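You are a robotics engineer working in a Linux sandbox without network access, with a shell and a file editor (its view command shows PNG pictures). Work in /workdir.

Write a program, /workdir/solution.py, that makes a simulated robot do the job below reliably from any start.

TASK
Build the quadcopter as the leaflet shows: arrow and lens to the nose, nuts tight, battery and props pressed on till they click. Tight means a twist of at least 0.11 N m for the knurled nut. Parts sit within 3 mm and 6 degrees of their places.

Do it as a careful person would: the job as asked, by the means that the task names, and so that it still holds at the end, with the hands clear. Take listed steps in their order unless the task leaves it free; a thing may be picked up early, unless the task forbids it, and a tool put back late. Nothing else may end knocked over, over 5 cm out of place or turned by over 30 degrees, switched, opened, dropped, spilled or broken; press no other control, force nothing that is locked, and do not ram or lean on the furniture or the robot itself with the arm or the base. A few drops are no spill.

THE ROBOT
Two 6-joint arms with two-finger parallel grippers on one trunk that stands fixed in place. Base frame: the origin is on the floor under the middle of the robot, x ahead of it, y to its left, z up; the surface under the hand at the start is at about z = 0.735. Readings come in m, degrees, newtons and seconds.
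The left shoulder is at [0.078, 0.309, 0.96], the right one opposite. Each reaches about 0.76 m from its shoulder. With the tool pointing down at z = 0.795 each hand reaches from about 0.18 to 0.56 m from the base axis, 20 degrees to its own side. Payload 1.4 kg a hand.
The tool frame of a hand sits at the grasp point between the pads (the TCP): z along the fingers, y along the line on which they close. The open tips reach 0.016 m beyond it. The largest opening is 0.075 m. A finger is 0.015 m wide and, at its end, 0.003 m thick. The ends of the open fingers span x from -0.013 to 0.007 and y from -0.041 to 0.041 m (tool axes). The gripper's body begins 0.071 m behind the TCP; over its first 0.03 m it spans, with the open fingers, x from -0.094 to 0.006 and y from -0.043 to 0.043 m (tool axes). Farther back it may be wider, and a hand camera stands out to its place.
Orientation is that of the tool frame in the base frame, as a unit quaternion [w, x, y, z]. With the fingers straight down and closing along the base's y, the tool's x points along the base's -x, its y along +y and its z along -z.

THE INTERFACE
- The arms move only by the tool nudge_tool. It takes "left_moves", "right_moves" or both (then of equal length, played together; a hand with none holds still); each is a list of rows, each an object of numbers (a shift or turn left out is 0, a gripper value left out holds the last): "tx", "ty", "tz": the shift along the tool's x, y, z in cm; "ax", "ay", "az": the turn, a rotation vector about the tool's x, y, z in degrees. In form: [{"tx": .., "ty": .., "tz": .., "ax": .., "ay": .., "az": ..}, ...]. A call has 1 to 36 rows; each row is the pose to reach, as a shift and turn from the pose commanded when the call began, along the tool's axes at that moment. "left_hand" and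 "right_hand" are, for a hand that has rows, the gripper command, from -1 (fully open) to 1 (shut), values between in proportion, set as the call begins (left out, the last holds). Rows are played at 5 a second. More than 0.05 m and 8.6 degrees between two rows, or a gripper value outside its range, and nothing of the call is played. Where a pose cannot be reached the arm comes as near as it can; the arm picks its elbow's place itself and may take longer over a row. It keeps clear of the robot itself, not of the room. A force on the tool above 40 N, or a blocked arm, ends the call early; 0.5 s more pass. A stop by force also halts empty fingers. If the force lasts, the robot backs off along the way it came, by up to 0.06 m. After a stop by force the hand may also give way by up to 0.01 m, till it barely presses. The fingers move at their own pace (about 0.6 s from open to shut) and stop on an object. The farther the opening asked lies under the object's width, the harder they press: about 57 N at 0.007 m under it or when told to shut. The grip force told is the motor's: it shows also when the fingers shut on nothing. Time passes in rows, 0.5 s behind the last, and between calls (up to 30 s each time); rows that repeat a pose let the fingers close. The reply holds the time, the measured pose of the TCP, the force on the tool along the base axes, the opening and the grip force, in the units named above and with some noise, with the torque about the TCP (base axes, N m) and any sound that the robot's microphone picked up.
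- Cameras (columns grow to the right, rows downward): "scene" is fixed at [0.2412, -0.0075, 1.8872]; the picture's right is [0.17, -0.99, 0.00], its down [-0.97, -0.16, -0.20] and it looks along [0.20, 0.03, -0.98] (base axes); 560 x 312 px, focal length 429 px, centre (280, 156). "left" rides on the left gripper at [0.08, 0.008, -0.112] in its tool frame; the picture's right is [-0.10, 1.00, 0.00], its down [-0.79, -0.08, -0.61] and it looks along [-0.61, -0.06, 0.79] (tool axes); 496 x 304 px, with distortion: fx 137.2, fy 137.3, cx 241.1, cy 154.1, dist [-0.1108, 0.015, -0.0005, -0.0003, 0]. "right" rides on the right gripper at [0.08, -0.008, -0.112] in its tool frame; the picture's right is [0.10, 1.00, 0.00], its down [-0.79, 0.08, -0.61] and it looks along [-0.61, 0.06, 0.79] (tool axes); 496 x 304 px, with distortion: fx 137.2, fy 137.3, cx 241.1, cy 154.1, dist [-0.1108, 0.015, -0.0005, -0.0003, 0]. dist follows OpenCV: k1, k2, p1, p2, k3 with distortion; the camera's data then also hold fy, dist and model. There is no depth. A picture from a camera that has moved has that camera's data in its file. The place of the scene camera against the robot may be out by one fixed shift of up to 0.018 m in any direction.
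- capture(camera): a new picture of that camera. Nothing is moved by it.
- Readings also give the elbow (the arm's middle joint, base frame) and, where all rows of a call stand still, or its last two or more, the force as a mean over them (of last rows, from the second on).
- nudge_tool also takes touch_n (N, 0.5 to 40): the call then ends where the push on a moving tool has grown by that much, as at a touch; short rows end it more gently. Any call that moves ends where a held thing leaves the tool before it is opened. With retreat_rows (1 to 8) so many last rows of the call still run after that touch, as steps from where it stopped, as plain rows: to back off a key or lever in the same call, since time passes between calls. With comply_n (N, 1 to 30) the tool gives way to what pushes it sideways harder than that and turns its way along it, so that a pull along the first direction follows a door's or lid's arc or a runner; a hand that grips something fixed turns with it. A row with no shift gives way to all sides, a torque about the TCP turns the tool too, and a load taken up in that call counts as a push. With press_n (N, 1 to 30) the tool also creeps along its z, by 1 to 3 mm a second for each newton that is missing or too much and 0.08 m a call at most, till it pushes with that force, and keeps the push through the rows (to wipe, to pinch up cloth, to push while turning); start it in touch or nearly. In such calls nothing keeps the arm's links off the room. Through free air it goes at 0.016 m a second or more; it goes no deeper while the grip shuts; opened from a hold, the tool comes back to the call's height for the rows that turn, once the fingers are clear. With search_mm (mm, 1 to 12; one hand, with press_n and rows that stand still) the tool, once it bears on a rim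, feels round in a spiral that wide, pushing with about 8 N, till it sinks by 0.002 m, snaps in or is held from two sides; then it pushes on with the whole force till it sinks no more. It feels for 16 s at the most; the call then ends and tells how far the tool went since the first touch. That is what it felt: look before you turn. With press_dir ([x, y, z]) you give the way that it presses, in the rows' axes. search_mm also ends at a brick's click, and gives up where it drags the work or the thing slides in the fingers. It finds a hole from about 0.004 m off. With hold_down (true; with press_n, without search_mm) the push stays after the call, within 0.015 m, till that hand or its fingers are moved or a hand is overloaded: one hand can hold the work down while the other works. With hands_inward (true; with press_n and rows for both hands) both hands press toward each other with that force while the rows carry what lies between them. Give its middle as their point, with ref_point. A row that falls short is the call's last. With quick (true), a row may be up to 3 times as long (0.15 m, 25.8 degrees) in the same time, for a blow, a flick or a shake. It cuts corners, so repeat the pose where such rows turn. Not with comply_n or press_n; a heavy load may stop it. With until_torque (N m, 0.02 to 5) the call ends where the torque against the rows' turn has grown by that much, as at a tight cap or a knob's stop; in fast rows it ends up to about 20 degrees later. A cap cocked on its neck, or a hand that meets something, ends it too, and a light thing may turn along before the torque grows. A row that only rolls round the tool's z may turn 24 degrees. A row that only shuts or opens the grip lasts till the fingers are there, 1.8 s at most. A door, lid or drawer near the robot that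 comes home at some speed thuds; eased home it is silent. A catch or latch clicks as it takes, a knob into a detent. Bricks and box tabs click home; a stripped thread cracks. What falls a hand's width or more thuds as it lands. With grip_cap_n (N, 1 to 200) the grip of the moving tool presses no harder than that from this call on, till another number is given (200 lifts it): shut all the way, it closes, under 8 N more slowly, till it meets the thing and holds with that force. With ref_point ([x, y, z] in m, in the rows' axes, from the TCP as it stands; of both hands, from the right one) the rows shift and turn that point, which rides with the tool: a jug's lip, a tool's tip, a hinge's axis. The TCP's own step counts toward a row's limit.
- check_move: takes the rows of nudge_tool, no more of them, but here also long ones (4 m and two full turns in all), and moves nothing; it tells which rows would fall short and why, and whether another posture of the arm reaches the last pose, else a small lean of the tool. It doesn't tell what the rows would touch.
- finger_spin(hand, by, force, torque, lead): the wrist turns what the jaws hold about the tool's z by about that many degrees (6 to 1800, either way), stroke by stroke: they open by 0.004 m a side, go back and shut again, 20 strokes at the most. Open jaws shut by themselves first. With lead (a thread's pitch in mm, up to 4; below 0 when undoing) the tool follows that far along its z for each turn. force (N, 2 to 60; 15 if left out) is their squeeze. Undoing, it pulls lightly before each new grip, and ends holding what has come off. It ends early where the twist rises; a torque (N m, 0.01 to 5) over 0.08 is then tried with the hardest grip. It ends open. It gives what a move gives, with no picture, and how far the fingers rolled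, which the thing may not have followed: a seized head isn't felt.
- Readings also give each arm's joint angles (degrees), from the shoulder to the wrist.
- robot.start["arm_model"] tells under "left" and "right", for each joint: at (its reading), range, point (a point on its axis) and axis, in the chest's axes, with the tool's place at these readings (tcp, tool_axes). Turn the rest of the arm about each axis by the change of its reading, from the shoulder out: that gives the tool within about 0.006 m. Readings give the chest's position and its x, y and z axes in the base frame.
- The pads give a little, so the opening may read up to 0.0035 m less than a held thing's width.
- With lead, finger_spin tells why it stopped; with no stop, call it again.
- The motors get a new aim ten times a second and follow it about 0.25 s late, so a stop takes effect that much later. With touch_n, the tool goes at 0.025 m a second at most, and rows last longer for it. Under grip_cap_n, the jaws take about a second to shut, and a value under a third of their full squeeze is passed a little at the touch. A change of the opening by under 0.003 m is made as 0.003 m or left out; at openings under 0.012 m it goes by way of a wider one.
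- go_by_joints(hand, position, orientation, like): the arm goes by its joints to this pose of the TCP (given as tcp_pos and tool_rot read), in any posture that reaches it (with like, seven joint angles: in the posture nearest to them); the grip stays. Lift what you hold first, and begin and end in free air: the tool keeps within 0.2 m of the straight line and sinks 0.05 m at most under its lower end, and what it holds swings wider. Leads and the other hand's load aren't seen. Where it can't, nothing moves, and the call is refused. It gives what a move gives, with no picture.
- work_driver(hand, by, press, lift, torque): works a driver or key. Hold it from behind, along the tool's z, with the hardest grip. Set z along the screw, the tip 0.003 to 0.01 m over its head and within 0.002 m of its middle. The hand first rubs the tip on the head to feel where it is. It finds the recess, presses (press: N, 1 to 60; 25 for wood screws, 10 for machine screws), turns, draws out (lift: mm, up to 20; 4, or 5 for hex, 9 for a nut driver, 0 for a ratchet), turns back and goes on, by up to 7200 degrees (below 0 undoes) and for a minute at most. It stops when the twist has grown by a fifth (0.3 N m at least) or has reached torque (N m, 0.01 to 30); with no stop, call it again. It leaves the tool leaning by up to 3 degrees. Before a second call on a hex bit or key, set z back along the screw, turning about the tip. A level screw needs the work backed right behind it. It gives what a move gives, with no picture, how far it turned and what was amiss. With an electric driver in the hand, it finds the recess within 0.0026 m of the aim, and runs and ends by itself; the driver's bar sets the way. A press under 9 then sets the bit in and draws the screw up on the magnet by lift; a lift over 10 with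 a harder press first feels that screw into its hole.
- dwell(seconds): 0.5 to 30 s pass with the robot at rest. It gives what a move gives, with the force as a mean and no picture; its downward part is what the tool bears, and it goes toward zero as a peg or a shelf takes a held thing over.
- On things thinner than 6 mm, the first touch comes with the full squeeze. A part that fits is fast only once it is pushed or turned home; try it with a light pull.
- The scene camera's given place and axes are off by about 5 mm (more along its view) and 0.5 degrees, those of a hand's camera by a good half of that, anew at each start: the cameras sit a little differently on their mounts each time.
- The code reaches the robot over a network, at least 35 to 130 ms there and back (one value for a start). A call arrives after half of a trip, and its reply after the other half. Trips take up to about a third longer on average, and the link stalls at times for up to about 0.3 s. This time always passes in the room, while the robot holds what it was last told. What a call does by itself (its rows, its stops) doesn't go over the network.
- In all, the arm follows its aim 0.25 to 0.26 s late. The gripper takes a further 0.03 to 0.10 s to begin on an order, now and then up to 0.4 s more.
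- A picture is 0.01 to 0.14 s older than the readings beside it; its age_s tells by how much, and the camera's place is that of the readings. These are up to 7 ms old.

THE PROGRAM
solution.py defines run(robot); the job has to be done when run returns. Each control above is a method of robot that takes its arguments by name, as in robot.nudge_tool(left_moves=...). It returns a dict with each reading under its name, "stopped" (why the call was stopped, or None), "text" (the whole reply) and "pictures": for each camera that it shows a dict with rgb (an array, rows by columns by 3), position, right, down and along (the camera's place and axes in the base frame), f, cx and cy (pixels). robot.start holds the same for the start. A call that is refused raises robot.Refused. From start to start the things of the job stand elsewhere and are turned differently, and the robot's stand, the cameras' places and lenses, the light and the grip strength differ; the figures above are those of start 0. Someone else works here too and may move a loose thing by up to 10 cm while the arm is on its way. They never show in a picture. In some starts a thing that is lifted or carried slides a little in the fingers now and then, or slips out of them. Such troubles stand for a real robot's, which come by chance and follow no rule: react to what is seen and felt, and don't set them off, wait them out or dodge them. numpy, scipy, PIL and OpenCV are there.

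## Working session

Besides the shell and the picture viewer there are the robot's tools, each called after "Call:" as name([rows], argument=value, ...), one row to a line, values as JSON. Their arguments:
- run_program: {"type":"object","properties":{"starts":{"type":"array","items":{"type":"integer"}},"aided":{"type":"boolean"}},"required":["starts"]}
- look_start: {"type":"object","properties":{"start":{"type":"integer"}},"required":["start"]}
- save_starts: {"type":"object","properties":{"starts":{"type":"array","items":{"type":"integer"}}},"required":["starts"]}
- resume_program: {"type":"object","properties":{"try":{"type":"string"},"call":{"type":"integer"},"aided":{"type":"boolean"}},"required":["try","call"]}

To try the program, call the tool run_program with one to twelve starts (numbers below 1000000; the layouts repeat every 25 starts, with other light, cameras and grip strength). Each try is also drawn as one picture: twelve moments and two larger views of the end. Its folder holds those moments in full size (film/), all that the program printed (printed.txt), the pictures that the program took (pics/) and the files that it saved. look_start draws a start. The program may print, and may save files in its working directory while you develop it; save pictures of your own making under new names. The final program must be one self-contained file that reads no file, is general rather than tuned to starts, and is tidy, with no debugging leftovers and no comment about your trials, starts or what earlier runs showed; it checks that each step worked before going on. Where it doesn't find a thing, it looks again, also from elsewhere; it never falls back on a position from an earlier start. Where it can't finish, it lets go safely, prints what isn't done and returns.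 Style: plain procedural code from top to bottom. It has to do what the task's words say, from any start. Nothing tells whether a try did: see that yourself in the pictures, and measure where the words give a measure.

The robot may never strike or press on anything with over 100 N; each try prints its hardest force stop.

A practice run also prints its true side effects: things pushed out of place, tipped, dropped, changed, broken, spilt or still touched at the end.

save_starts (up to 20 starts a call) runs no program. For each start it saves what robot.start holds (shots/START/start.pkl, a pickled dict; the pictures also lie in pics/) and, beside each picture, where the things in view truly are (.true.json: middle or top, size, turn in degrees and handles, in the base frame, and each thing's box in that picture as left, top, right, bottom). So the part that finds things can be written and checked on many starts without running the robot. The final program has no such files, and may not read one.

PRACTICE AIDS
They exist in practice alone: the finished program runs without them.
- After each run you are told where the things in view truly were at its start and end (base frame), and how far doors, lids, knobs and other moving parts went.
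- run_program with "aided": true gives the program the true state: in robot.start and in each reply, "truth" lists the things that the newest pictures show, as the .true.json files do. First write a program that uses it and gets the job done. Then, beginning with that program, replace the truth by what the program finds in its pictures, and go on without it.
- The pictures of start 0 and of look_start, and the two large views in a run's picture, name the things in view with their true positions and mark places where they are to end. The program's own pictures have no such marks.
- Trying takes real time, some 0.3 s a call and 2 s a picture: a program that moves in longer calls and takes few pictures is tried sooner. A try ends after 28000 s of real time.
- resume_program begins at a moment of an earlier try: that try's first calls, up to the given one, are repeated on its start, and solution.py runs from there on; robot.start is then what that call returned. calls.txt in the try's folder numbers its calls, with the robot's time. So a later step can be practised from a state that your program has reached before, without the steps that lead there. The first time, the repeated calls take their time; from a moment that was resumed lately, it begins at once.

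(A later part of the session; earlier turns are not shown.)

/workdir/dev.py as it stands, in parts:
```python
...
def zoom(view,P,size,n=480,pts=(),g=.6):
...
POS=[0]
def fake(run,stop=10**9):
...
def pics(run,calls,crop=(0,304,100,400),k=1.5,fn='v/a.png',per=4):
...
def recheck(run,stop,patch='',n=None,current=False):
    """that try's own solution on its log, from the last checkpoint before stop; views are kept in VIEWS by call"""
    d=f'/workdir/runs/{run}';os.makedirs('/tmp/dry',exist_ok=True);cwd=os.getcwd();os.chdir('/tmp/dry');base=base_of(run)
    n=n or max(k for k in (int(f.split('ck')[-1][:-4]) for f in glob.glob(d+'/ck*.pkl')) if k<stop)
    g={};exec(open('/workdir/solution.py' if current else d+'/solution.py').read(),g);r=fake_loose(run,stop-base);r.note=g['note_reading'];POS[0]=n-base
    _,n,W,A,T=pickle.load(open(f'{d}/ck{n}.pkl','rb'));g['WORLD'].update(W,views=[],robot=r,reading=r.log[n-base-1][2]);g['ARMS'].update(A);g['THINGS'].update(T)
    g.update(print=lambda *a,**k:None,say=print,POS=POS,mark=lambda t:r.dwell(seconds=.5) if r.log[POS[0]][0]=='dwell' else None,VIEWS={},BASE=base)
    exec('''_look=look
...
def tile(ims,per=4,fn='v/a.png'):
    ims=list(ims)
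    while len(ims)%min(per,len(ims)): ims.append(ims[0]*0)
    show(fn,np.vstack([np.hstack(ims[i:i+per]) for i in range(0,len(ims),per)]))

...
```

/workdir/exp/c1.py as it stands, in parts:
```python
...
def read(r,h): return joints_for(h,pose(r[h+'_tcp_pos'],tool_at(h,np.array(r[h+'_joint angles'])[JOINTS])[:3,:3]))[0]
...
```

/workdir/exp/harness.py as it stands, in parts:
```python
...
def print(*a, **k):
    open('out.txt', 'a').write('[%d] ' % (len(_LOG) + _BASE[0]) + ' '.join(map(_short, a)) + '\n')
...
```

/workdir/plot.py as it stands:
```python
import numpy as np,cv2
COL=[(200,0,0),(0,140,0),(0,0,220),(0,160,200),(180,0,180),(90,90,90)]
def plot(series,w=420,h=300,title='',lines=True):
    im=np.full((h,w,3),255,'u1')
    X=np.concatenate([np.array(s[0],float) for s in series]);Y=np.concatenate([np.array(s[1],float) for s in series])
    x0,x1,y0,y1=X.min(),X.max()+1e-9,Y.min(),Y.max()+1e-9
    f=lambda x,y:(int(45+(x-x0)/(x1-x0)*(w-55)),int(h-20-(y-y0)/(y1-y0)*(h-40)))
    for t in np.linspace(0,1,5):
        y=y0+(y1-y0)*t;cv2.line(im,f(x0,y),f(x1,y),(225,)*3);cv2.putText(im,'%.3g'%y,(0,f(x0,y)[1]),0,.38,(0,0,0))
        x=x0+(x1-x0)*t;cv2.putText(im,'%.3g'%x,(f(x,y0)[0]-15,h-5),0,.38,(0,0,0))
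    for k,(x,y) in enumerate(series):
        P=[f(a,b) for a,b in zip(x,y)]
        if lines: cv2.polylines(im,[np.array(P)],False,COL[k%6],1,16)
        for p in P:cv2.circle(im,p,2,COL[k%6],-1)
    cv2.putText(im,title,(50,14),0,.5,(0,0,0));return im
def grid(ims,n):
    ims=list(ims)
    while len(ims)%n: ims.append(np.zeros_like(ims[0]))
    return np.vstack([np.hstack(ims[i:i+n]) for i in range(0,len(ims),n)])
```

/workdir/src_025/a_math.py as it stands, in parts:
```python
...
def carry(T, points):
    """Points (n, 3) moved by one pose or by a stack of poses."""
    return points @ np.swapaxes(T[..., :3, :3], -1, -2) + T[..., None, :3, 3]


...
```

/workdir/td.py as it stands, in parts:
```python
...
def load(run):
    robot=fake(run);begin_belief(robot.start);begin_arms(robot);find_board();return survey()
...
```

```bash
cd /workdir && cat src/k_spot.py src/j_find.py
```

```text
LYING = {kind: [shifted(T, -carry(T, ANCHOR[kind][None])[0] * [1, 1, 0])
                for T in (rested(kind, pose(R=R)) for R in LOOKS[kind][3])] for kind in LOOKS}


def standing_about(name):
    """The shapes and poses of the other things that are known and not held."""
    return [(SHAPES[thing['kind']], thing['T']) for other, thing in THINGS.items()
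            if other != name and thing['known'] and not thing['hand']]


def likely_spots(name, views, count):
    """Places on the table where the views show the part's telling colour."""
    colour = LOOKS[THINGS[name]['kind']][0]
    centre, cell, size = np.array([-0.01, 0, 0.008]), 0.003, (146, 426)
    if colour not in TINTS:
        return [STAND * [1, 1, 0]]
    total, weights = 0, 0.3
    for view in views:
        image, weight = ground_picture(view, centre, cell, size, standing_about(name))
        total, weights = total + tint_score(image, colour).clip(0) * weight, weights + weight
    scores = cv2.GaussianBlur(total / weights, (0, 0), 2) - 0.05
    return [ground_grid(centre, cell, size)[spot] * [1, 1, 0] for spot in peaks(scores, count, 8)]


def best_views(views, point, count):
    """The views that show the ground round a point best."""
    worth = [ground_picture(view, point, 0.003, (16, 16), [])[1].mean() for view in views]
    return [views[i] for i in np.argsort(worth)[::-1][:count] if worth[i] > 0.25 * max(worth) > 0]


def refined(name, T, views, H):
    """The pose near T at which the part rests on the heights H and suits the views, and how well its edges do."""
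    kind = THINGS[name]['kind']
    for spread in (spreads((2.5, 2.5, 1), (3, 3, 4)), spreads((1, 1, .5), (1.5, 1.5, 2))):
        if kind != 'clamp' or np.linalg.norm((T[:3, 3] - STAND)[:2]) > 0.012:
            T = rested(kind, T, H)
        L = lever(carry(T, SHAPES[kind]['middle'][None])[0], T[:3, 3])
        P, merit = L @ np.diag(spread ** 2) @ L.T, 0
        for view in views:
            scene = {**{key: value for key, value in view['scene'].items() if key not in THINGS},
                     **dict(enumerate(standing_about(name))), name: (SHAPES[kind], T)}
            S = np.diag(np.r_[spreads(.6, .5), .2] ** 2)
            S[:6, :6] += P
            fit = fit_outlines(view, scene, [name], S, ARMS[view['hand']]['errors'][SWELL])
            if fit and fit[2][0] > 6:
                T = nudged(T, P @ np.linalg.solve(S, fit[0])[:6])
                P = P - P @ np.linalg.solve(np.eye(7) + fit[1] @ S, fit[1])[:6, :6] @ P
                merit += fit[2][0] * (fit[3][0] - 0.4) - fit[4] / 2
    return T, merit


def hole_shows(view, T):
    """By what share the middle of an upright nut's top is darker than the face round it."""
    spots = np.mgrid[-1:2, -1:2].reshape(2, -1).T[:, None] + np.r_[[(0, 0)], ring(0, 0, 4.8, 12)]
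    level = sample(view['image'], project(view, carry(T, np.insert(spots, 2, 12, -1) * MM)))[..., :2].mean(-1)
    return np.clip(1 - level[:, 0] / (level[:, 1:].min(1) + 0.01), 0.1, 0.3).max()


def likeness(name, T, views):
    """How well the views show the part at T: the score, and its share of a perfect one."""
    shape = SHAPES[THINGS[name]['kind']]
    middle, cell = carry(T, shape['middle'][None])[0], 0.0012
    size, score, whole = fft.next_fast_len(int(2.6 * shape['radius'] / cell) + 16), 0, 3
    for view in views:
        scores, (perfect,) = match(shape, [T], [view], middle, cell, size + size % 2, standing_about(name))
        own = best_shifts(scores, cell, 0.0018)[0][0]
        score += own * (0.5 + 3.3 * hole_shows(view, T) if THINGS[name]['kind'] == 'nut' and lean(T) < 30 else 1)
        whole += perfect
    return score, score / whole


def may_balance(kind, T, H):
    """Whether a part lies so near to an edge of the board that it may or may not have tipped over it."""
    ground = height_at(H, carry(T, SKIN[kind]))
    return bool(ground.min() < 0 and ground.max() == 0 and gap_between(rested(kind, T, H), T)[1] > 8)


def poses_at(name, spot, views, reach, H):
    """Tries every way that the part can lie within reach of a spot; gives its likeness and pose, the best first."""
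    kind = THINGS[name]['kind']
    shape, symmetry = SHAPES[kind], LOOKS[kind][2]
    views = best_views(views, spot, 3)
    if not views:
        return []
    extent = np.linalg.norm(shape['points'] - ANCHOR[kind], axis=1).max()
    cell, step = np.clip(extent / 16, 0.0012, 0.0028), np.clip(0.7 / extent, 6, 15)
    size = 2 * fft.next_fast_len(int((1.15 * extent + reach) / cell) + 4)
    ground = shifted(np.eye(4), spot + UP * min(height_at(H, spot), 0))
    if kind == 'clamp':
        ground[2, 3] = 0.005
    found = []
    for lying in LYING[kind]:
        poses = ground @ pose(R=turn(2, np.arange(0, symmetry, step))) @ lying
        scores, perfect = match(shape, poses, views, carry(poses[0], ANCHOR[kind][None])[0], cell, size,
                                standing_about(name))
        scores, shifts = best_shifts(scores, cell, reach)
        tops = (scores >= np.roll(scores, 1)) & (scores >= np.roll(scores, -1))
        tops = [i for i in np.argsort(-scores) if tops[i]][:4 if kind in ('autopilot', 'camera') else 2]
        found += [(scores[i], shifted(poses[i], shifts[i])) for i in tops]
    least = max(0.75 * max(score for score, _ in found), 0)
    found = [refined(name, T, views, ground) for score, T in found if score > least
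             for ground in [H] + [None] * may_balance(kind, T, H)]
    found = [(likeness(name, T, views), T, merit) for T, merit in found]
    found.sort(key=lambda f: -(0.12 * f[0][0] + f[2] * (kind != 'nut')) * (1 + 0.1 * f[1][2, 2]))
    return [(share, T) for (_, share), T, _ in found]


def note_lying(name, T):
    """Takes a loose part to be at T; one that stands on level ground is known to touch it all round."""
    put(name, T, spreads(1, 2))
    rest = rested(THINGS[name]['kind'], T, heights([name]))
    if lean(rest) < 0.2 and lean(T) < 5 and min(abs(rest[2, 3]), abs(rest[2, 3] - TABLE_TOP)) < 0.0003:
        learn(thing_slopes(name)[2:5], twist_between(T, rest)[2:5], spreads(.15, .25)[2:5])


def find_parts(views):
    """Looks in the views for every part whose place is not known; tells whether all are known now."""
    for kind in LOOKS:
        missing = [name for name, thing in THINGS.items() if thing['kind'] == kind and not thing['known']]
        tried = []
        while missing:
            name, H = missing.pop(0), heights()
            outcomes = [(likeness(name, T, best_views(views, T[:3, 3], 3))[1], T) for _, T in tried]
            for spot in likely_spots(name, views, 6):
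                if all(np.linalg.norm(spot - other) > 0.012 for other, _ in tried) and all(o[0] < 0.4 for o in outcomes):
                    for share, T in poses_at(name, spot, views, LOOKS[kind][1] * MM, H)[:1]:
                        tried.append((spot, T))
                        outcomes.append((share, T))
            share, T = max(outcomes, key=lambda o: o[0], default=(0, None))
            if share > 0.2:
                note_lying(name, T)
    return all(thing['known'] for thing in THINGS.values())


def look_round(point, hand=None):
    """Pictures of a place from two sides, by the hand that is nearer to it unless one is given."""
    hand = hand or ('left' if carry(inverse(WORLD['stand']), point[None])[0, 1] > 0 else 'right')
    views, maps = [], terrain()
    for swing in (30, -30):
        q = viewing_angles(hand, point * [1, 1, 0], 0.09, maps, swing, 15)
        if q is not None and travel(hand, q, maps):
            views.append(look(hand))
    return views


def find_again(name):
    """Forgets where a part is and looks for it: near its last place first, then everywhere and from close by."""
    thing = THINGS[name]
    last = carry(place_of(name), ANCHOR[thing['kind']][None])[0]
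    thing.update(known=False, hand=None, placed=False)
    if thing.get('seen'):
        find_parts(look_round(last))
    for shift in (0.02, -0.04):
        if not thing['known']:
            views = survey(shift)
            find_parts(views)
            for spot in likely_spots(name, views, 3):
                if not thing['known']:
                    find_parts(look_round(spot))
    return thing['known']
# ---------------------------------------------------------------- finding parts

# For each colour: its hue, the hue's leeway (degrees) and the least strength that counts.
TINTS = {'purple': (-104, 30, .3), 'red': (-40, 22, .55), 'blue': (-174, 25, .33), 'teal': (134, 24, .28),
         'green': (87, 28, .33), 'yellow': (31, 15, .7), 'brass': (31, 15, .55), 'orange': (0, 17, .8),
         'cork': (8, 18, .4)}
UPRIGHT, SIDES, OVERTURNED = np.eye(3), [turn(0, 90), turn(0, -90)], turn(0, 180)
# For each kind: its telling colour, how far that lies from its origin, the turn that leaves it the same, its ways to lie.
LOOKS = {
    'battery': ('teal', 20, 180, [UPRIGHT, SIDES[0]]),
    'driver': ('blue', 20, 90, [UPRIGHT, OVERTURNED]),
    'autopilot': ('red', 20, 360, [UPRIGHT, OVERTURNED]),
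    'camera': ('yellow', 15, 360, [UPRIGHT, OVERTURNED, turn(1, 90)] + SIDES),
    'deck': ('purple', 55, 360, [UPRIGHT, OVERTURNED] + SIDES),
    'arm': ('purple', 15, 360, [UPRIGHT] + SIDES),
    'green prop': ('green', 50, 360, [UPRIGHT, SIDES[0], turn(1, 13) @ OVERTURNED]),
    'orange prop': ('orange', 50, 360, [UPRIGHT, SIDES[0], turn(1, 13) @ OVERTURNED]),
    'nut': ('brass', 12, 180, [UPRIGHT, SIDES[0]]),
    'clamp': ('silver', 120, 90, [UPRIGHT])}
ANCHOR = {kind: np.array([ARM_LENGTH * MM * (kind == 'arm'), 0, 0.01]) for kind in KIT}


def tint_score(image, colour):
    """From -1 to 1: how surely each pixel has that colour."""
    r, g, b = np.moveaxis(np.log(image + 0.08), -1, 0)
    u, v = r - b, 2 * g - r - b
    strength = np.hypot(u, v)
    if colour == 'dark':
        return np.minimum((0.6 - image.mean(-1)) / 0.2, (0.45 - strength) / 0.1).clip(-0.4, 0.7)
    if colour not in TINTS:
        return np.minimum((image.mean(-1) - 0.35) / 0.2, (0.3 - strength) / 0.1).clip(-0.5, 0)
    hue, leeway, least = TINTS[colour]
    off = abs((np.degrees(np.arctan2(v, u)) - hue + 180) % 360 - 180)
    return np.minimum((strength - least) / 0.12, (leeway - off) / 6).clip(-0.35, 1)


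def edge_field(image, half):
    """Edges as complex numbers with twice their angle, near 1 in size where the step is well over half."""
    dx, dy = (cv2.Sobel(image, -1, *order).reshape(image.shape[:2] + (-1,)) / 4 for order in ((1, 0), (0, 1)))
    field = ((dx * dx - dy * dy) + 2j * dx * dy).mean(-1)
    return field / (abs(field) + half ** 2)


def ground_grid(centre, cell, size):
    steps = (np.stack(np.meshgrid(*(np.arange(n) - n // 2 for n in size)), -1)) * cell
    return centre + np.concatenate([steps, np.zeros_like(steps[..., :1])], -1)


def paint(shape, T, eye, centre, cell, canvas):
    """Draws a shape's colour numbers onto the ground, as seen from the eye."""
    points = carry(T, shape['points'])
    points = eye + (points - eye) * ((eye[2] - centre[2]) / np.maximum(eye[2] - points[:, 2], 0.01))[:, None]
    spots = ((points[:, :2] - centre[:2]) / cell + np.array(canvas.shape[::-1]) // 2).clip(-2000, 2000)
    spots = np.rint(spots * 16).astype(np.int32)
    for s in np.argsort(shape['centres'] @ T[2, :3]):
        cv2.fillConvexPoly(canvas, cv2.convexHull(spots[shape['spans'][s]]), int(shape['colour'][s]) + 1, shift=4)
    return canvas


def ground_picture(view, centre, cell, size, others):
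    """A view laid onto the ground, and how much each cell counts; the other things and the hand do not count."""
    if 'clear' not in view:
        pixels = coarse_pixels(view, 4)
        own = [view['scene'][name] for name in view['scene'] if name == 'fingers' or name in view.get('load', ())]
        clear = cast(own, view['T'][:3, 3], rays_through(view, pixels))[1] < 0
        clear = cv2.erode(clear.reshape(-1, len(view['image']) // 4).T.astype(np.float32), np.ones((3, 3)))
        view['clear'] = cv2.resize(clear, view['image'].shape[1::-1])
    points, eye = ground_grid(centre, cell, size), view['T'][:3, 3]
    pixels, far = project(view, points), np.linalg.norm(points - eye, axis=-1)
    sharpness = (cell * view['f'][0]) ** 2 * (eye[2] - centre[2]) / far ** 3
    weight = in_picture(view, pixels) * sample(view['clear'], pixels) * np.minimum(sharpness, (cell / 0.0012) ** 2)
    below = eye + (points - eye) * (eye[2] - TABLE_TOP) / (eye[2] - centre[2])
    weight *= (below[..., 0] > -0.228) & (abs(below[..., 1]) < 0.615)
    taken = np.zeros(size[::-1], np.uint8)
    for shape, T in others:
        paint(shape, T, eye, centre, cell, taken)
    taken = cv2.dilate(taken, np.ones((3, 3)), iterations=max(1, round(0.002 / cell)))
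    image = sample(cv2.GaussianBlur(view['image'], (0, 0), 0.5) if cell > 0.002 else view['image'], pixels)
    return image, (weight * (taken == 0)).astype(np.float32)


def match(shape, poses, views, centre, cell, size, others):
    """For each pose shifted by each whole number of cells: how well the views show the shape there.

    Also gives what a perfect likeness would score without a shift.
    """
    colours = [list(COLOURS)[c] for c in np.unique(shape['colour'])]
    total, perfect = np.zeros((len(poses), size, size // 2 + 1), np.complex64), np.zeros(len(poses))
    for view in views:
        image, weight = ground_picture(view, centre, cell, (size, size), others)
        edges = edge_field(np.log(image + 0.15), 0.16) * weight
        seen = np.array([tint_score(image, c) * weight for c in colours] + [edges.real, edges.imag], np.float32)
        drawn = np.zeros((len(poses),) + seen.shape, np.float32)
        for i, T in enumerate(poses):
            canvas = paint(shape, T, view['T'][:3, 3], centre, cell / 2, np.zeros((2 * size, 2 * size), np.uint8))
            masks = np.stack([cv2.resize((canvas == COLOUR_ID[c] + 1).astype(np.float32), (size, size),
                                         interpolation=cv2.INTER_AREA) for c in colours], -1)
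            edges = edge_field(masks, 0.3) * 0.0015 / cell
            drawn[i, :-2], drawn[i, -2], drawn[i, -1] = np.moveaxis(masks, -1, 0), edges.real, edges.imag
            telling = masks @ [c in TINTS or 0.7 * (c == 'dark') for c in colours]
            perfect[i] += ((telling + abs(edges)) * np.maximum(weight, 0.3 * weight.max())).sum()
        total += (fft.rfft2(seen) * fft.rfft2(drawn).conj()).sum(1)
    return fft.fftshift(fft.irfft2(total, (size, size)), axes=(1, 2)), perfect


def best_shifts(scores, cell, reach):
    """For each map of scores: the best one within reach of no shift, and its shift."""
    shifts = ground_grid(np.zeros(3), cell, scores.shape[1:]).reshape(-1, 3)
    near = np.nonzero(np.linalg.norm(shifts, axis=1) <= reach)[0]
    scores = scores.reshape(len(scores), -1)[:, near]
    return scores.max(1), shifts[near[scores.argmax(1)]]


def peaks(scores, count, apart):
    """The rows and columns of the highest values that lie so many cells apart."""
    scores, found = scores.astype(np.float32), []
    while len(found) < count and scores.max() > 0:
        row, column = np.unravel_index(scores.argmax(), scores.shape)
        found.append((row, column))
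        cv2.circle(scores, (int(column), int(row)), apart, 0, -1)
    return found


def locate_board(hand):
    """Looks for the frame in its jig with the cork pads round it, and tries each likely place on the board's outline."""
    picture = WORLD['robot'].capture(camera=hand)['pictures'][hand]
    view = make_view(picture)
    view.update(T=camera_pose(hand), scene=scene_now(hand))
    balance(view, view['scene'])
    landmark = make_shape(frame_solids() + board_solids()[2:6])
    poses, places = pose(R=turn(2, np.arange(-15, 16, 5))), ground_grid(np.zeros(3), 0.003, (240, 240))
    scores = match(landmark, poses, [view], np.zeros(3), 0.003, 240, [])[0] * (abs(places).max(-1) < 0.26)
    before, outcomes = copy.deepcopy((WORLD['stand'], WORLD['spread'], ARMS, THINGS)), []
    for row, column in peaks(scores.max(0), 6, 15):
        found = shifted(poses[scores[:, row, column].argmax()], places[row, column])
        put('frame', np.eye(4), spreads((.4, .4, .1), (.05, .05, .4)))
        THINGS['frame'].update(placed=True, seat=np.eye(4))
        learn(-camera_slopes(hand, found[:3, 3])[[0, 1, 5]], twist_between(np.eye(4), found)[[0, 1, 5]], [.008, .008, .05])
        fits = digest(hand, picture)['fits']
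        count, share, _ = take_in(hand, view, ['frame'], 2)
        outcomes.append((min(fits['board'][1], share) * (count > 40), (WORLD['stand'], WORLD['spread'], {**ARMS}, {**THINGS})))
        recall(copy.deepcopy(before))
    share, outcome = max(outcomes, key=lambda o: o[0], default=(0, None))
    if share > 0.55:
        recall(outcome)
    return share > 0.55


def recall(belief):
    WORLD['stand'], WORLD['spread'], arms, things = belief
    ARMS.update(arms)
    THINGS.update(things)


def find_board():
    """Points a hand at the middle of the table, and at other places if need be, till the board is found."""
    for x, y in ((0, 0), (0, 0), (-0.06, -0.1), (-0.06, 0.1), (0.05, 0.1), (0.05, -0.1)):
        hand = 'right' if ARMS['right']['q'][0] < PARKED[0] + 6 else 'left'
        WORLD['bare'] = np.full(MAP_SIZE, 0.07, np.float32)
        q = viewing_angles(hand, np.array([x, y, 0]), 0.16, terrain(), least_tilt=10)
        if q is not None and travel(hand, q) and locate_board(hand):
            del WORLD['bare']
            return True
    return False


def survey(shift=0.0):
    """Both hands take pictures all over the board from high up; gives the views."""
    views, maps = [], terrain()
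    for hand in ('right', 'left'):
        for i, y in enumerate((-0.04, 0.12, 0.27, 0.42)):
            for x, swing in ((-0.13, 20), (0.07, -20))[::1 - i % 2 * 2]:
                target = np.array([x + shift, (y + shift) * SIDE[hand], 0])
                q = viewing_angles(hand, target, 0.12, maps, swing * (-1) ** i, 5)
                if q is not None and travel(hand, q, maps):
                    views.append(look(hand))
    return views
```

```bash
cd /workdir && cat brief.py ov.py dev.py | head -150; grep -n "^==\|MARK\|mark" runs/025_start119/out.txt | head -40
```

```text
import sys,re
def brief(run,a,b,drop='seen|tuned|cut short|stroke'):
    on=False;dips=[]
    for l in open(f'/workdir/runs/{run}/out.txt'):
        l=l.rstrip()
        n=int(l[1:l.index(']')]) if l.startswith('[') else -1
        if a.isdigit(): on=on or n>=int(a)
        elif 'MARK '+a in l: on=True
        if (b.isdigit() and n>int(b)) or (not b.isdigit() and 'MARK '+b in l): break
        if not on or re.search(drop,l): continue
        m=re.search(r'dipped \((\S+) (\S+) (\S+) (\S+) (\S+)',l)
        if m: dips.append('%.0f,%.0f,%.0f'%tuple(map(float,m.groups()[:3])));continue
        if dips: print('    dips',' '.join(dips));dips=[]
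        print(re.sub(r'(?<![\d])0\.(\d\d)',r'.\1',l)[:150])
if __name__=='__main__': brief(*sys.argv[1:])
exec(open('dev.py').read())
run=sys.argv[1];ks=[int(a) for a in sys.argv[3:]]
g=recheck(run,max(ks)+1,n=max(k for k in (int(f.split('ck')[-1][:-4]) for f in glob.glob(f'runs/{run}/ck*.pkl')) if k<min(ks)));V=g['VIEWS'];print(list(V))
ims=[]
for k in ks:
    k=min(V,key=lambda j:abs(j-k));v=V[k];P=carry(v['scene']['fingers'][1],np.array([[0,0,.02]]))[0]
    ims.append(over(v,P,float(sys.argv[2]),400,text=k))
tile(ims,4)
import pickle,json,time,sys,os,glob
for f in sorted(glob.glob('/workdir/src/*.py')): exec(compile(open(f).read(),f,'exec'))
dbg=lambda *a: print(*a)
from plot import grid,plot
np.set_printoptions(precision=2,suppress=True,linewidth=200)
def show(fn,im): cv2.imwrite(fn,np.ascontiguousarray(im[:,:,::-1]))
def zoom(view,P,size,n=480,pts=(),g=.6):
    P=np.array(P,float);C=view['T'][:3,3];a=unit(P-C);r=unit(np.cross(a,[1e-3,0,1]));d=np.cross(a,r);s=size/n
    u,v=np.meshgrid(np.arange(n)-n/2,np.arange(n)-n/2)
    uv=project(view,P+u[...,None]*r*s+v[...,None]*d*s).astype('f4')
    im=(255*np.clip(cv2.remap(view['image'],uv[...,0],uv[...,1],cv2.INTER_CUBIC)*.7,0,1)**g).astype('u1')
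    for px,col in pts:
        if not len(px): continue
        R=rays_through(view,px);R=R[R@a>.1];X=R*(np.linalg.norm(P-C)/(R@a))[:,None]
        for x,y in zip(X@r/s+n/2,X@d/s+n/2):
            if 0<x<n and 0<y<n: cv2.circle(im,(int(x*8),int(y*8)),7,col,-1,16,3)
    return im
def outline(view,scene=None):
    sc=list((scene or view['scene']).values());s=outline_samples(view,sc,[i for i in range(len(sc)) if i!=1])
    return s['pixel'] if s else np.zeros((0,2))
def over(view,P=None,size=.12,n=480,scene=None,text=''):
    px=outline(view,scene)
    if P is not None: im=zoom(view,P,size,n,[(px,(255,0,0))])
    else:
        k=n/304;im=cv2.resize((255*np.clip(view['image']*.7,0,1)**.6).astype('u1'),None,fx=k,fy=k,interpolation=cv2.INTER_CUBIC)
        for x,y in (px+.5)*k-.5: cv2.circle(im,(int(x*8),int(y*8)),6,(255,0,0),-1,16,3)
    cv2.putText(im,str(text),(4,16),0,.5,(255,255,0),1);return im
TW=np.array([1e3]*3+[57.3]*3)
import types
def unpack(r):
    if isinstance(r,str): return r
    r=dict(r)
    if r.get('pictures'): r['pictures']={c:{**p,'rgb':cv2.imdecode(p['rgb'],1)} for c,p in r['pictures'].items()}
    return r
class Refused(Exception): pass
class End(Exception): pass
POS=[0]
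def fake(run,stop=10**9):
    start,log=pickle.load(open(glob.glob(f'/workdir/runs/{run}/log.pkl')[0],'rb'))[:2];POS[0]=0
    def wrap(name):
        def call(**kw):
            if POS[0]>=min(len(log),stop): raise End('end')
            n,k,r=log[POS[0]]
            if n!=name: raise End(f'diverged at {POS[0]}: {n} logged, {name} asked')
            POS[0]+=1
            if isinstance(r,str): raise Refused(r)
            return unpack(r)
        return call
    return types.SimpleNamespace(start=unpack(start),Refused=Refused,log=log,**{n:wrap(n) for n in('nudge_tool','capture','go_by_joints','check_move','finger_spin','dwell')})
def pics(run,calls,crop=(0,304,100,400),k=1.5,fn='v/a.png',per=4):
    log=fake(run).log;ims=[];base=base_of(run)
    for c in calls:
        while log[c-1-base][0]!='capture': c+=1
        p=list(log[c-1-base][2]['pictures'].values())[0]
        im=cv2.resize(cv2.imdecode(p['rgb'],1)[crop[0]:crop[1],crop[2]:crop[3]],None,fx=k,fy=k,interpolation=cv2.INTER_CUBIC)
        cv2.putText(im,str(c),(4,16),0,.5,(255,255,0),1);ims.append(im)
    while len(ims)%min(per,len(ims)): ims.append(ims[0]*0)
    show(fn,np.vstack([np.hstack(ims[i:i+per]) for i in range(0,len(ims),per)]))
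def replay(run,stop):
    """re-run that try's own solution.py on its log up to a call; gives its globals"""
    src=open(f'/workdir/runs/{run}/solution.py').read().split('# ======== development harness')[0]
    g={'print':lambda *a,**k:None,'TW':TW};exec(src,g)
    try: g['run'](fake(run,stop))
    except End as e: print(e)
    for k in('WORLD','ARMS','THINGS'): globals()[k].clear();globals()[k].update(g[k])
    return g
def rerun(run,stop=10**9,patch=''):
    """that try's own solution (with its harness, prints off) on its log; patch may wrap functions"""
    d=glob.glob(f'/workdir/runs/{run}')[0];os.makedirs('/tmp/dry',exist_ok=True);cwd=os.getcwd();os.chdir('/tmp/dry')
    g={};exec(open(d+'/solution.py').read(),g);g.update(print=lambda *a,**k:None,say=print,POS=POS);exec(patch,g)
    try: g['_run'](g['_proxy'](fake(run,stop)))
    except End as e: print(e)
    os.chdir(cwd)
    for k in('WORLD','ARMS','THINGS'): globals()[k].clear();globals()[k].update(g[k])
    return g
def trace(run):
    """per call: hand, all row commands (joint angles), measured q"""
    r=fake(run);cmd={};out={}
    for i,(n,k,rep) in enumerate(r.log):
        if isinstance(rep,str) or n=='capture': continue
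        for h in SIDE:
            if n=='go_by_joints' and k['hand']==h:
                w,x,y,z=k['orientation'];cmd[h]=pose(k['position'],Rotation.from_quat([x,y,z,w]).as_matrix())
            if n=='nudge_tool' and h+'_moves' in k and h in cmd:
                Ts=np.array([cmd[h]@pose(np.array([m['tx'],m['ty'],m['tz']])/100,Rotation.from_rotvec([m['ax'],m['ay'],m['az']],degrees=True).as_matrix()) for m in k[h+'_moves']])
                cmd[h]=Ts[-1];out[i+1]=(h,joints_for(h,Ts),read_angles(h,rep),rep)
    return out
def ck(run,n):
    _,n,W,A,T=pickle.load(open(glob.glob(f'/workdir/runs/{run}/ck{n}.pkl')[0],'rb'));WORLD.clear();WORLD.update(W,views=[]);ARMS.update(A);THINGS.update(T)
def why(n):
    kind=THINGS[n]['kind'];G,w,c=grasps_for(kind);maps=terrain([n]);T=place_of(n)
    print(n,T[:3,3]*1e3,round(heading(T[:3,0])),round(lean(T)),len(G))
    for hand in SIDE:
        r=reach_costs(hand,T@G,.02);ok=np.isfinite(r);pick=ok.copy();pick[ok]=np.isfinite(room_costs(maps,T@G[ok],w[ok],False)) if ok.any() else []
        print(hand,'pick',ok.sum(),pick.sum(),end=' seats ')
        for S in free_seats(kind)[0][::max(1,len(free_seats(kind)[0])//8)]:
            r=reach_costs(hand,S@G,(SEATS[kind][2]+8)*MM);ok=np.isfinite(r)
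            print(ok.sum(),np.isfinite(room_costs(maps,S@G[ok],w[ok],True)).sum() if ok.any() else 0,end=' | ')
        print()

def base_of(run):
    f=glob.glob(f'/workdir/runs/{run}/from.txt');return int(open(f[0]).read().split('ck')[-1][:-4]) if f else 0

def recheck(run,stop,patch='',n=None,current=False):
    """that try's own solution on its log, from the last checkpoint before stop; views are kept in VIEWS by call"""
    d=f'/workdir/runs/{run}';os.makedirs('/tmp/dry',exist_ok=True);cwd=os.getcwd();os.chdir('/tmp/dry');base=base_of(run)
    n=n or max(k for k in (int(f.split('ck')[-1][:-4]) for f in glob.glob(d+'/ck*.pkl')) if k<stop)
    g={};exec(open('/workdir/solution.py' if current else d+'/solution.py').read(),g);r=fake_loose(run,stop-base);r.note=g['note_reading'];POS[0]=n-base
    _,n,W,A,T=pickle.load(open(f'{d}/ck{n}.pkl','rb'));g['WORLD'].update(W,views=[],robot=r,reading=r.log[n-base-1][2]);g['ARMS'].update(A);g['THINGS'].update(T)
    g.update(print=lambda *a,**k:None,say=print,POS=POS,mark=lambda t:r.dwell(seconds=.5) if r.log[POS[0]][0]=='dwell' else None,VIEWS={},BASE=base)
    exec('''_look=look
def look(hand):
    v=_look(hand);VIEWS[POS[0]+BASE]=v;return v
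''',g);exec(patch,g)
    try: g['build']()
    except End as e: str(e)=='end' or print(e)
    os.chdir(cwd)
    for k in('WORLD','ARMS','THINGS'): globals()[k].clear();globals()[k].update(g[k])
    return g
def tile(ims,per=4,fn='v/a.png'):
    ims=list(ims)
    while len(ims)%min(per,len(ims)): ims.append(ims[0]*0)
    show(fn,np.vstack([np.hstack(ims[i:i+per]) for i in range(0,len(ims),per)]))

def fake_loose(run,stop):
    """like fake, but keeps in step with the log at every capture"""
    r=fake(run,stop);log=r.log
2:[41] MARK arm 1 t=98 real=140
20:[83] MARK arm 2 t=190 real=266
34:[110] MARK arm 3 t=247 real=346
48:[137] MARK arm 4 t=303 real=436
67:[178] MARK clamp t=395 real=595
81:[204] MARK driver t=447 real=712
93:[229] MARK camera t=500 real=824
111:[271] MARK autopilot t=593 real=978
122:[297] MARK deck t=646 real=1156
135:[321] MARK nut 1 t=694 real=1291
195:[396] MARK nut 2 t=923 real=2520
256:[472] MARK nut 3 t=1215 real=3349
314:[576] MARK nut 4 t=1593 real=4169
353:[636] MARK battery t=1771 real=4632
367:[667] MARK green prop 1 t=1832 real=4728
406:[770] MARK orange prop 1 t=2035 real=5099
430:[831] MARK green prop 2 t=2187 real=5293
449:[872] MARK orange prop 2 t=2275 real=5426
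500:[1005] MARK check t=2514 real=5926
504:[1020] MARK end t=2549 real=5950
```

```bash
cd /workdir && python3 brief.py 025_start119 440 640 | cut -c1-200 | head -150
```

```text
[440]   back (1.3 1.5 1.9)
[442]   back (.78 .15 1.5)
[444]   back (1.7 .02 1.8)
[446]   back (.98 -.42 1.9)
[448]   back (1.7 .90 1.3)
[450]   back (.50 .72 1.7)
[452]   back (.74 .45 .97)
[454]   back (1.4 .65 1.8)
[456]   back (1.1 .71 1.6)
[458]   back (1.6 -.21 1.6)
[459] TEXT stopped in row 16 (right hand): the torque grew by the amount asked; the commanded pose is now the measured one
[461]   resists? .78 (.24 1.4 -.85 1.2 1.5 1.1) (.14 .06 .23) (-2.1 -1.0 .76)
[464]   back (.93 -.14 1.2)
[465] TEXT stopped in row 7 (right hand): the torque grew by the amount asked; the commanded pose is now the measured one
[467]   resists? 1.3 (.11 -1.9 .96 -1.0 1.7 1.7) (.02 .02 .22) (1.3 -.10 -.18)
[471] seated? 26 .61 (.30 -.14 -.50 -.00 .00 .47)
[472] MARK nut 3 t=1215 real=3349
[472] PLAN nut 3 left False 3 5.3 16.5 15.2 15.5
[477] there? 18.3 .55 .32 ((.58 .25 (9.0 111)))
[477] PLAN nut 3 right (-29 -29) 1 1.8 16.5 10.0 9.9
[482] there? 28 .12 .42 ((.57 90 (9.4 110)))
[486] PLAN nut 3 left False 3 5.1 16.5 15.3 15.5
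[491] there? 18.4 .55 .46 ((.43 .12 (8.9 103)))
[494] down (.25 1.6 -.46 .22 .15 .04) (-.63 1.2 1.6) (71 62 66 44 101 -109)
[498] nut 3 has slid in the fingers
[498] lifted (6.3 .92 1.3) 14.8 (3.2 2.2)
[503] there? 24 .80 .57 ((.57 90 (.82 6.9)))
[503] PLAN nut 3 left False 2 3.1 16.5 35 55
[505] there? 19.3 .73 .55 ((.56 90 (1.7 8.2)))
[508] down (-2.3 -.13 -1.3 .01 .57 .30) (.21 .90 -.40) (-.77 39 124 20.0 54 80)
[512] lifted (17.5 .90 3.2) 14.6 (1.1 1.1)
[517] there? 26 .95 .90 ((.91 .41 (1.5 58)))
[517] PLAN nut 3 right (-29 -29) 1 1.3 16.5 20 19.9
[521] there? 23 1.00 .91 ((.92 .17 (.51 87)))
[524] down (-1.3 -.30 1.1 -.05 .31 -.28) (-.79 .30 -.41) (37 37 107 28 72 -59)
[528] lifted (28 .95 .58) 15.4 (.76 .21)
[530] over (25 1.00 .41) (931 .88 6.2) (-.19 3.7 27 -.03 -.15 .30) (25 43 77 41 89 1.5)
    dips -0,0,-3
[536]    down (.49 -.14 -.94 .15 -.05 .07) (.38 .30 1.2)
[541] round right 220 10.0 (.39 .26 .90) (926 .84 9.9) (26 56 60 69 80 -110)
[543]   back (.21 .47 .80)
[545]   back (.24 1.4 1.3)
[547]   back (1.1 1.1 1.3)
[549]   back (.24 2.4 1.8)
[551]   back (.48 .86 2.0)
[553]   back (.09 .67 2.1)
[555]   back (.24 1.9 1.4)
[557]   back (-.19 .84 1.7)
[559]   back (-.14 1.5 .55)
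[561]   back (.88 1.6 .34)
[563]   back (1.0 3.6 .69)
[565]   back (.55 2.1 .61)
[567]   back (.93 1.5 .32)
[569]   back (.00 .47 1.3)
[571]   back (-.16 .34 .98)
[575] seated? 31 .71 (-.68 .12 -.20 -.01 -.02 -.17)
[576] MARK nut 4 t=1593 real=4169
[576] PLAN nut 4 right (-29 29) 1 1.4 16.5 25 25
[579] there? 22 1.00 .90 ((.92 .16 (.38 59)))
[582] down (.65 -.57 1.3 -.05 -.22 -.06) (-1.5 -.70 1.3) (24 29 122 26 65 -75)
[586] lifted (24 .82 .83) 14.8 (.75 .15)
[588] over (25 .76 .13) (1080 .84 5.4) (3.0 1.5 25 .10 -.13 -.12) (29 46 73 37 84 -7.8)
    dips -1,0,-6
[599]    down (-.39 .22 3.4 -.13 .44 -.04) (-1.3 -.90 3.2)
[604] round right 220 10.0 (2.3 -1.1 -.24) (977 .78 14.7) (32 66 41 78 81 -109)
[606]   back (2.5 2.1 .75)
[608]   back (1.2 1.0 .80)
[610]   back (1.4 1.3 .79)
[612]   back (1.2 2.7 1.2)
[614]   back (1.5 2.9 -.26)
[616]   back (1.2 1.4 .35)
[618]   back (1.2 1.6 .08)
[620]   back (.69 -.33 .29)
[622]   back (2.2 1.3 .08)
[623] TEXT stopped in row 21 (right hand): the torque grew by the amount asked; the commanded pose is now the measured one
[625]   resists? 1.4 (-.02 -1.6 -.19 1.1 .42 2.2) (.05 .08 .31) (2.6 1.4 -.26)
[628]   back (1.1 2.5 .38)
[629] TEXT stopped in row 5 (right hand): the torque grew by the amount asked; the commanded pose is now the measured one
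[631]   resists? 1.5 (.20 -1.3 -.56 -.11 -.87 2.3) (-.12 .18 .30) (3.8 2.4 -.64)
[635] seated? 31 .49 (-.23 -.67 .00 -.01 .00 1.1)
[636] MARK battery t=1771 real=4632
[636] PLAN battery right (.00 .00) 1 2.0 32 25 25
[638] there? 80 .50 .78 ((.76 .41 (.89 2.8)))
```

```bash
cd /workdir && ls runs/025_start119 | head -50; ls runs/025_start119/film | head -20; cat tr.py; python3 - <<'E'
import json,glob
for n in (19,17):
    f=sorted(glob.glob(f'shots/{n}/pics/*scene*.true.json')+glob.glob(f'shots/{n}/*scene*.true.json'))
    d=json.load(open(f[0]))
    print(type(d), list(d)[:3] if isinstance(d,dict) else '')
    for t in (d if isinstance(d,list) else d.get('things',[])):
        if 'nut' in str(t)[:60]: print(t)
E
```

```text
calls.txt
ck1005.pkl
ck1020.pkl
ck110.pkl
ck137.pkl
ck178.pkl
ck204.pkl
ck229.pkl
ck271.pkl
ck297.pkl
ck321.pkl
ck396.pkl
ck41.pkl
ck472.pkl
ck576.pkl
ck636.pkl
ck667.pkl
ck770.pkl
ck83.pkl
ck831.pkl
ck872.pkl
film
film.png
log.pkl
out.txt
pics
printed.txt
solution.py
00_0s.png
01_59s.png
02_142s.png
03_234s.png
04_372s.png
05_584s.png
06_897s.png
07_1112s.png
08_1388s.png
09_1715s.png
10_2116s.png
11_2555s.png
import json,sys,glob
def truth(s):
    out={}
    for c in ['scene','left','right']:
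        for t in json.load(open(f'shots/{s}/pics/000_{c}.true.json'))['things']:
            out[(t['name'],tuple(t['centre']))]=t
    return sorted(out.values(),key=lambda t:t['name'])
if __name__=='__main__':
  for s in sys.argv[1:]:
    print('start',s)
    for t in truth(s): print('  ',t['name'],t['centre'],t['size'],t['yaw'],t['tilt'],t['foot_top_z'],{k:v for k,v in t.items() if k not in('name','centre','size','yaw','tilt','foot_top_z','box')})
<class 'dict'> ['time_s', 'things']
{'name': 'knurled nut', 'centre': [0.396, -0.063, 0.753], 'size': [0.017, 0.017, 0.012], 'yaw': -45.0, 'tilt': 0, 'foot_top_z': [0.747, 0.759], 'box': [250, 157, 257, 163]}
{'name': 'knurled nut', 'centre': [0.454, -0.28, 0.753], 'size': [0.017, 0.017, 0.012], 'yaw': 3.0, 'tilt': 0, 'foot_top_z': [0.747, 0.759], 'box': [297, 187, 304, 195]}
{'name': 'knurled nut', 'centre': [0.3, -0.175, 0.743], 'size': [0.017, 0.017, 0.012], 'yaw': -89.0, 'tilt': 90, 'foot_top_z': [0.732, 0.754], 'box': [221, 180, 228, 188]}
{'name': 'knurled nut', 'centre': [0.341, -0.136, 0.753], 'size': [0.017, 0.017, 0.012], 'yaw': -45.0, 'tilt': 0, 'foot_top_z': [0.747, 0.759], 'box': [235, 169, 242, 175]}
<class 'dict'> ['time_s', 'things']
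```

```bash
cd /workdir && cat > t.py <<'E'
exec(open('dev.py').read())
run='025_start119'
g=recheck(run,600,n=472);V=g['VIEWS'];print(list(V))
ims=[]
for k in V:
    v=V[k]
    n='nut 3' if k<576 else 'nut 4'
    if n in v['scene']:
        P=carry(v['scene'][n][1],np.array([[0,0,.006]]))[0]
        im=zoom(v,P,.04,250);cv2.putText(im,str(k),(4,16),0,.5,(255,255,0),1);ims.append(im)
tile(ims[:36],6)
E
python3 t.py
```

```text
[]Traceback (most recent call last):
  File "/workdir/t.py", line 11, in <module>
    tile(ims[:36],6)
    ~~~~^^^^^^^^^^^^
  File "<string>", line 122, in tile
ZeroDivisionError: integer modulo by zero
```

```bash
cd /workdir && sed -n '/^def fake_loose/,$p' dev.py; cat exp/full.py mk.sh; cat exp/harness.py 2>/dev/null | head -120; ls exp
```

```text
def fake_loose(run,stop):
    """like fake, but keeps in step with the log at every capture"""
    r=fake(run,stop);log=r.log
    def move(**kw):
        if POS[0]>=min(len(log),stop): raise End('end')
        if log[POS[0]][0]!='capture': POS[0]+=1
        i=POS[0]-1
        while log[i][0]=='capture' or isinstance(log[i][2],str): i-=1
        return unpack(log[i][2])
    def capture(**kw):
        while True:
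            if POS[0]>=min(len(log),stop): raise End('end')
            POS[0]+=1
            if log[POS[0]-1][0]=='capture': break
            r.note(log[POS[0]-1][2])
        if log[POS[0]-1][1]!=kw: raise End('other camera at %d'%POS[0])
        return unpack(log[POS[0]-1][2])
    r.capture=capture;r.nudge_tool=r.go_by_joints=r.dwell=move
    return r
def report(name,arc,turned):
    r=WORLD['reading'];hand=arc['hand']
    print('stroke',THINGS[name]['turned'],turned,arc_miss(name,arc)/MM,felt_force(hand),ARMS[hand]['opening']/MM,r[hand+'_grip_force'],(ARMS[hand]['command']-ARMS[hand]['q'])[5])
#!/bin/sh
cd /workdir; cat src/*.py $1 exp/harness.py > solution.py; python3 -m py_compile solution.py


# ======== development harness
import pickle, time, traceback, types, builtins, glob, os
_LOG = []
_T0 = time.time()
_BASE = [0]
TW = np.array([1e3] * 3 + [57.3] * 3)
def _short(x):
    if isinstance(x, (np.ndarray, tuple, list)): return '(' + ' '.join(_short(v) for v in x) + ')'
    return ('%.0f' if abs(x) > 20 else '%.1f' if abs(x) > 1 else '%.2f') % x if isinstance(x, (float, np.floating)) else str(x)
def print(*a, **k):
    open('out.txt', 'a').write('[%d] ' % (len(_LOG) + _BASE[0]) + ' '.join(map(_short, a)) + '\n')
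dbg = lambda *a: print(*a)
def _pack(r):
    r = dict(r)
    if r.get('pictures'):
        r['pictures'] = {c: {**p, 'rgb': cv2.imencode('.png', p['rgb'])[1]} for c, p in r['pictures'].items()}
    return r
def _proxy(robot):
    def wrap(name):
        def call(**kw):
            t0 = time.time()
            if t0 - _T0 > 9300: raise RuntimeError('real-time cap of the practice harness')
            try: r = getattr(robot, name)(**kw)
            except robot.Refused as e:
                _LOG.append((name, kw, str(e))); raise
            _LOG.append((name, kw, {**_pack(r), 'real': time.time() - t0}))
            for line in r.get('text', '').splitlines():
                if name != 'capture' and not line.startswith(('left_', 'right_', 'time_s', 'chest', 'stops so', 'left joints', 'right joints', 'truth')): print('TEXT', line[:170])
            return r
        return call
    return types.SimpleNamespace(start=robot.start, Refused=robot.Refused, **{n: wrap(n) for n in
        ('nudge_tool', 'capture', 'go_by_joints', 'check_move', 'finger_spin', 'dwell')})
def _key(r): return np.r_[r['time_s'] / 1000, r['left_tcp_pos'], r['right_tcp_pos']]
def mark(tag):
    if _LOG and _LOG[-1][0] == 'capture': note_reading(WORLD['robot'].dwell(seconds=.5))
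    n = len(_LOG) + _BASE[0]
    things = {k: {a: b for a, b in t.items() if a != 'tops'} for k, t in THINGS.items()}
    pickle.dump((_key(WORLD['reading']), n, {k: v for k, v in WORLD.items() if k not in ('robot', 'bare', 'views', 'reading')}, ARMS, things), open('ck%d.pkl' % n, 'wb'))
    print('MARK', tag, 't=%.0f real=%.0f' % (WORLD['reading']['time_s'], time.time() - _T0))
def resumed(robot):
    if robot.start['time_s'] < 1: return False
    cks = [(np.abs(pickle.load(open(f, 'rb'))[0] - _key(robot.start)).max(), f) for f in glob.glob('/workdir/runs/*/ck*.pkl')]
    d, f = min(cks); _, n, W, A, T = pickle.load(open(f, 'rb'))
    WORLD.update({'clicks': 0, **W}, robot=robot, views=[]); ARMS.update(A); THINGS.update(T); _BASE[0] = n
    note_reading(robot.start); print('RESUMED', f, d * 1e3); open('from.txt', 'w').write(f)
    return True
_run = run
def run(robot):
    np.set_printoptions(precision=2, suppress=True, linewidth=200)
    try: _run(_proxy(robot))
    except Exception: print(traceback.format_exc()); builtins.print(traceback.format_exc()[-600:])
    finally:
        pickle.dump((_pack(robot.start), _LOG), open('log.pkl', 'wb'))
        print('real %.0f s cpu %.0f s' % (time.time() - _T0, time.process_time()))
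a1.py
b1.py
c1.py
full.py
harness.py
i1.py
j1.py
j2.py
n1.py
n2.py
s1.py
```

```bash
cd /workdir && cat > t2.py <<'E'
exec(open('dev.py').read())
run='025_start119'
print(len(fake(run).log))
g=recheck(run,600,"print=say\ndbg=say",n=472);V=g['VIEWS'];print(list(V),POS)
E
time python3 t2.py 2>&1 | tail -20; grep -n "def look(" -A12 src/g_see.py
```

```text
the arm is not where it was sent
the arm is not where it was sent
the arm is not where it was sent
the arm is not where it was sent
the arm is not where it was sent
the arm is not where it was sent
the arm is not where it was sent
the arm is not where it was sent
the arm is not where it was sent
the arm is not where it was sent
the arm is not where it was sent
the arm is not where it was sent
the arm is not where it was sent
the arm is not where it was sent
the arm is not where it was sent
the arm is not where it was sent
the arm is not where it was sent
the arm is not where it was sent
the arm is not where it was sent
[] [476]
real	0m54.882s
user	0m54.044s
sys	0m1.290s
```

```bash
cd /workdir && cat > t2.py <<'E'
exec(open('dev.py').read())
log=fake('025_start119').log
print([ (i+1,l[0][:3]) for i,l in enumerate(log) if 471<i<482])
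pics('025_start119',[528,530,532,586,588,590],crop=(130,230,190,290),k=4,per=3)
E
python3 t2.py
```

```text
[(473, 'nud'), (474, 'go_'), (475, 'nud'), (476, 'nud'), (477, 'cap'), (478, 'nud'), (479, 'nud'), (480, 'go_'), (481, 'nud'), (482, 'cap')]
```

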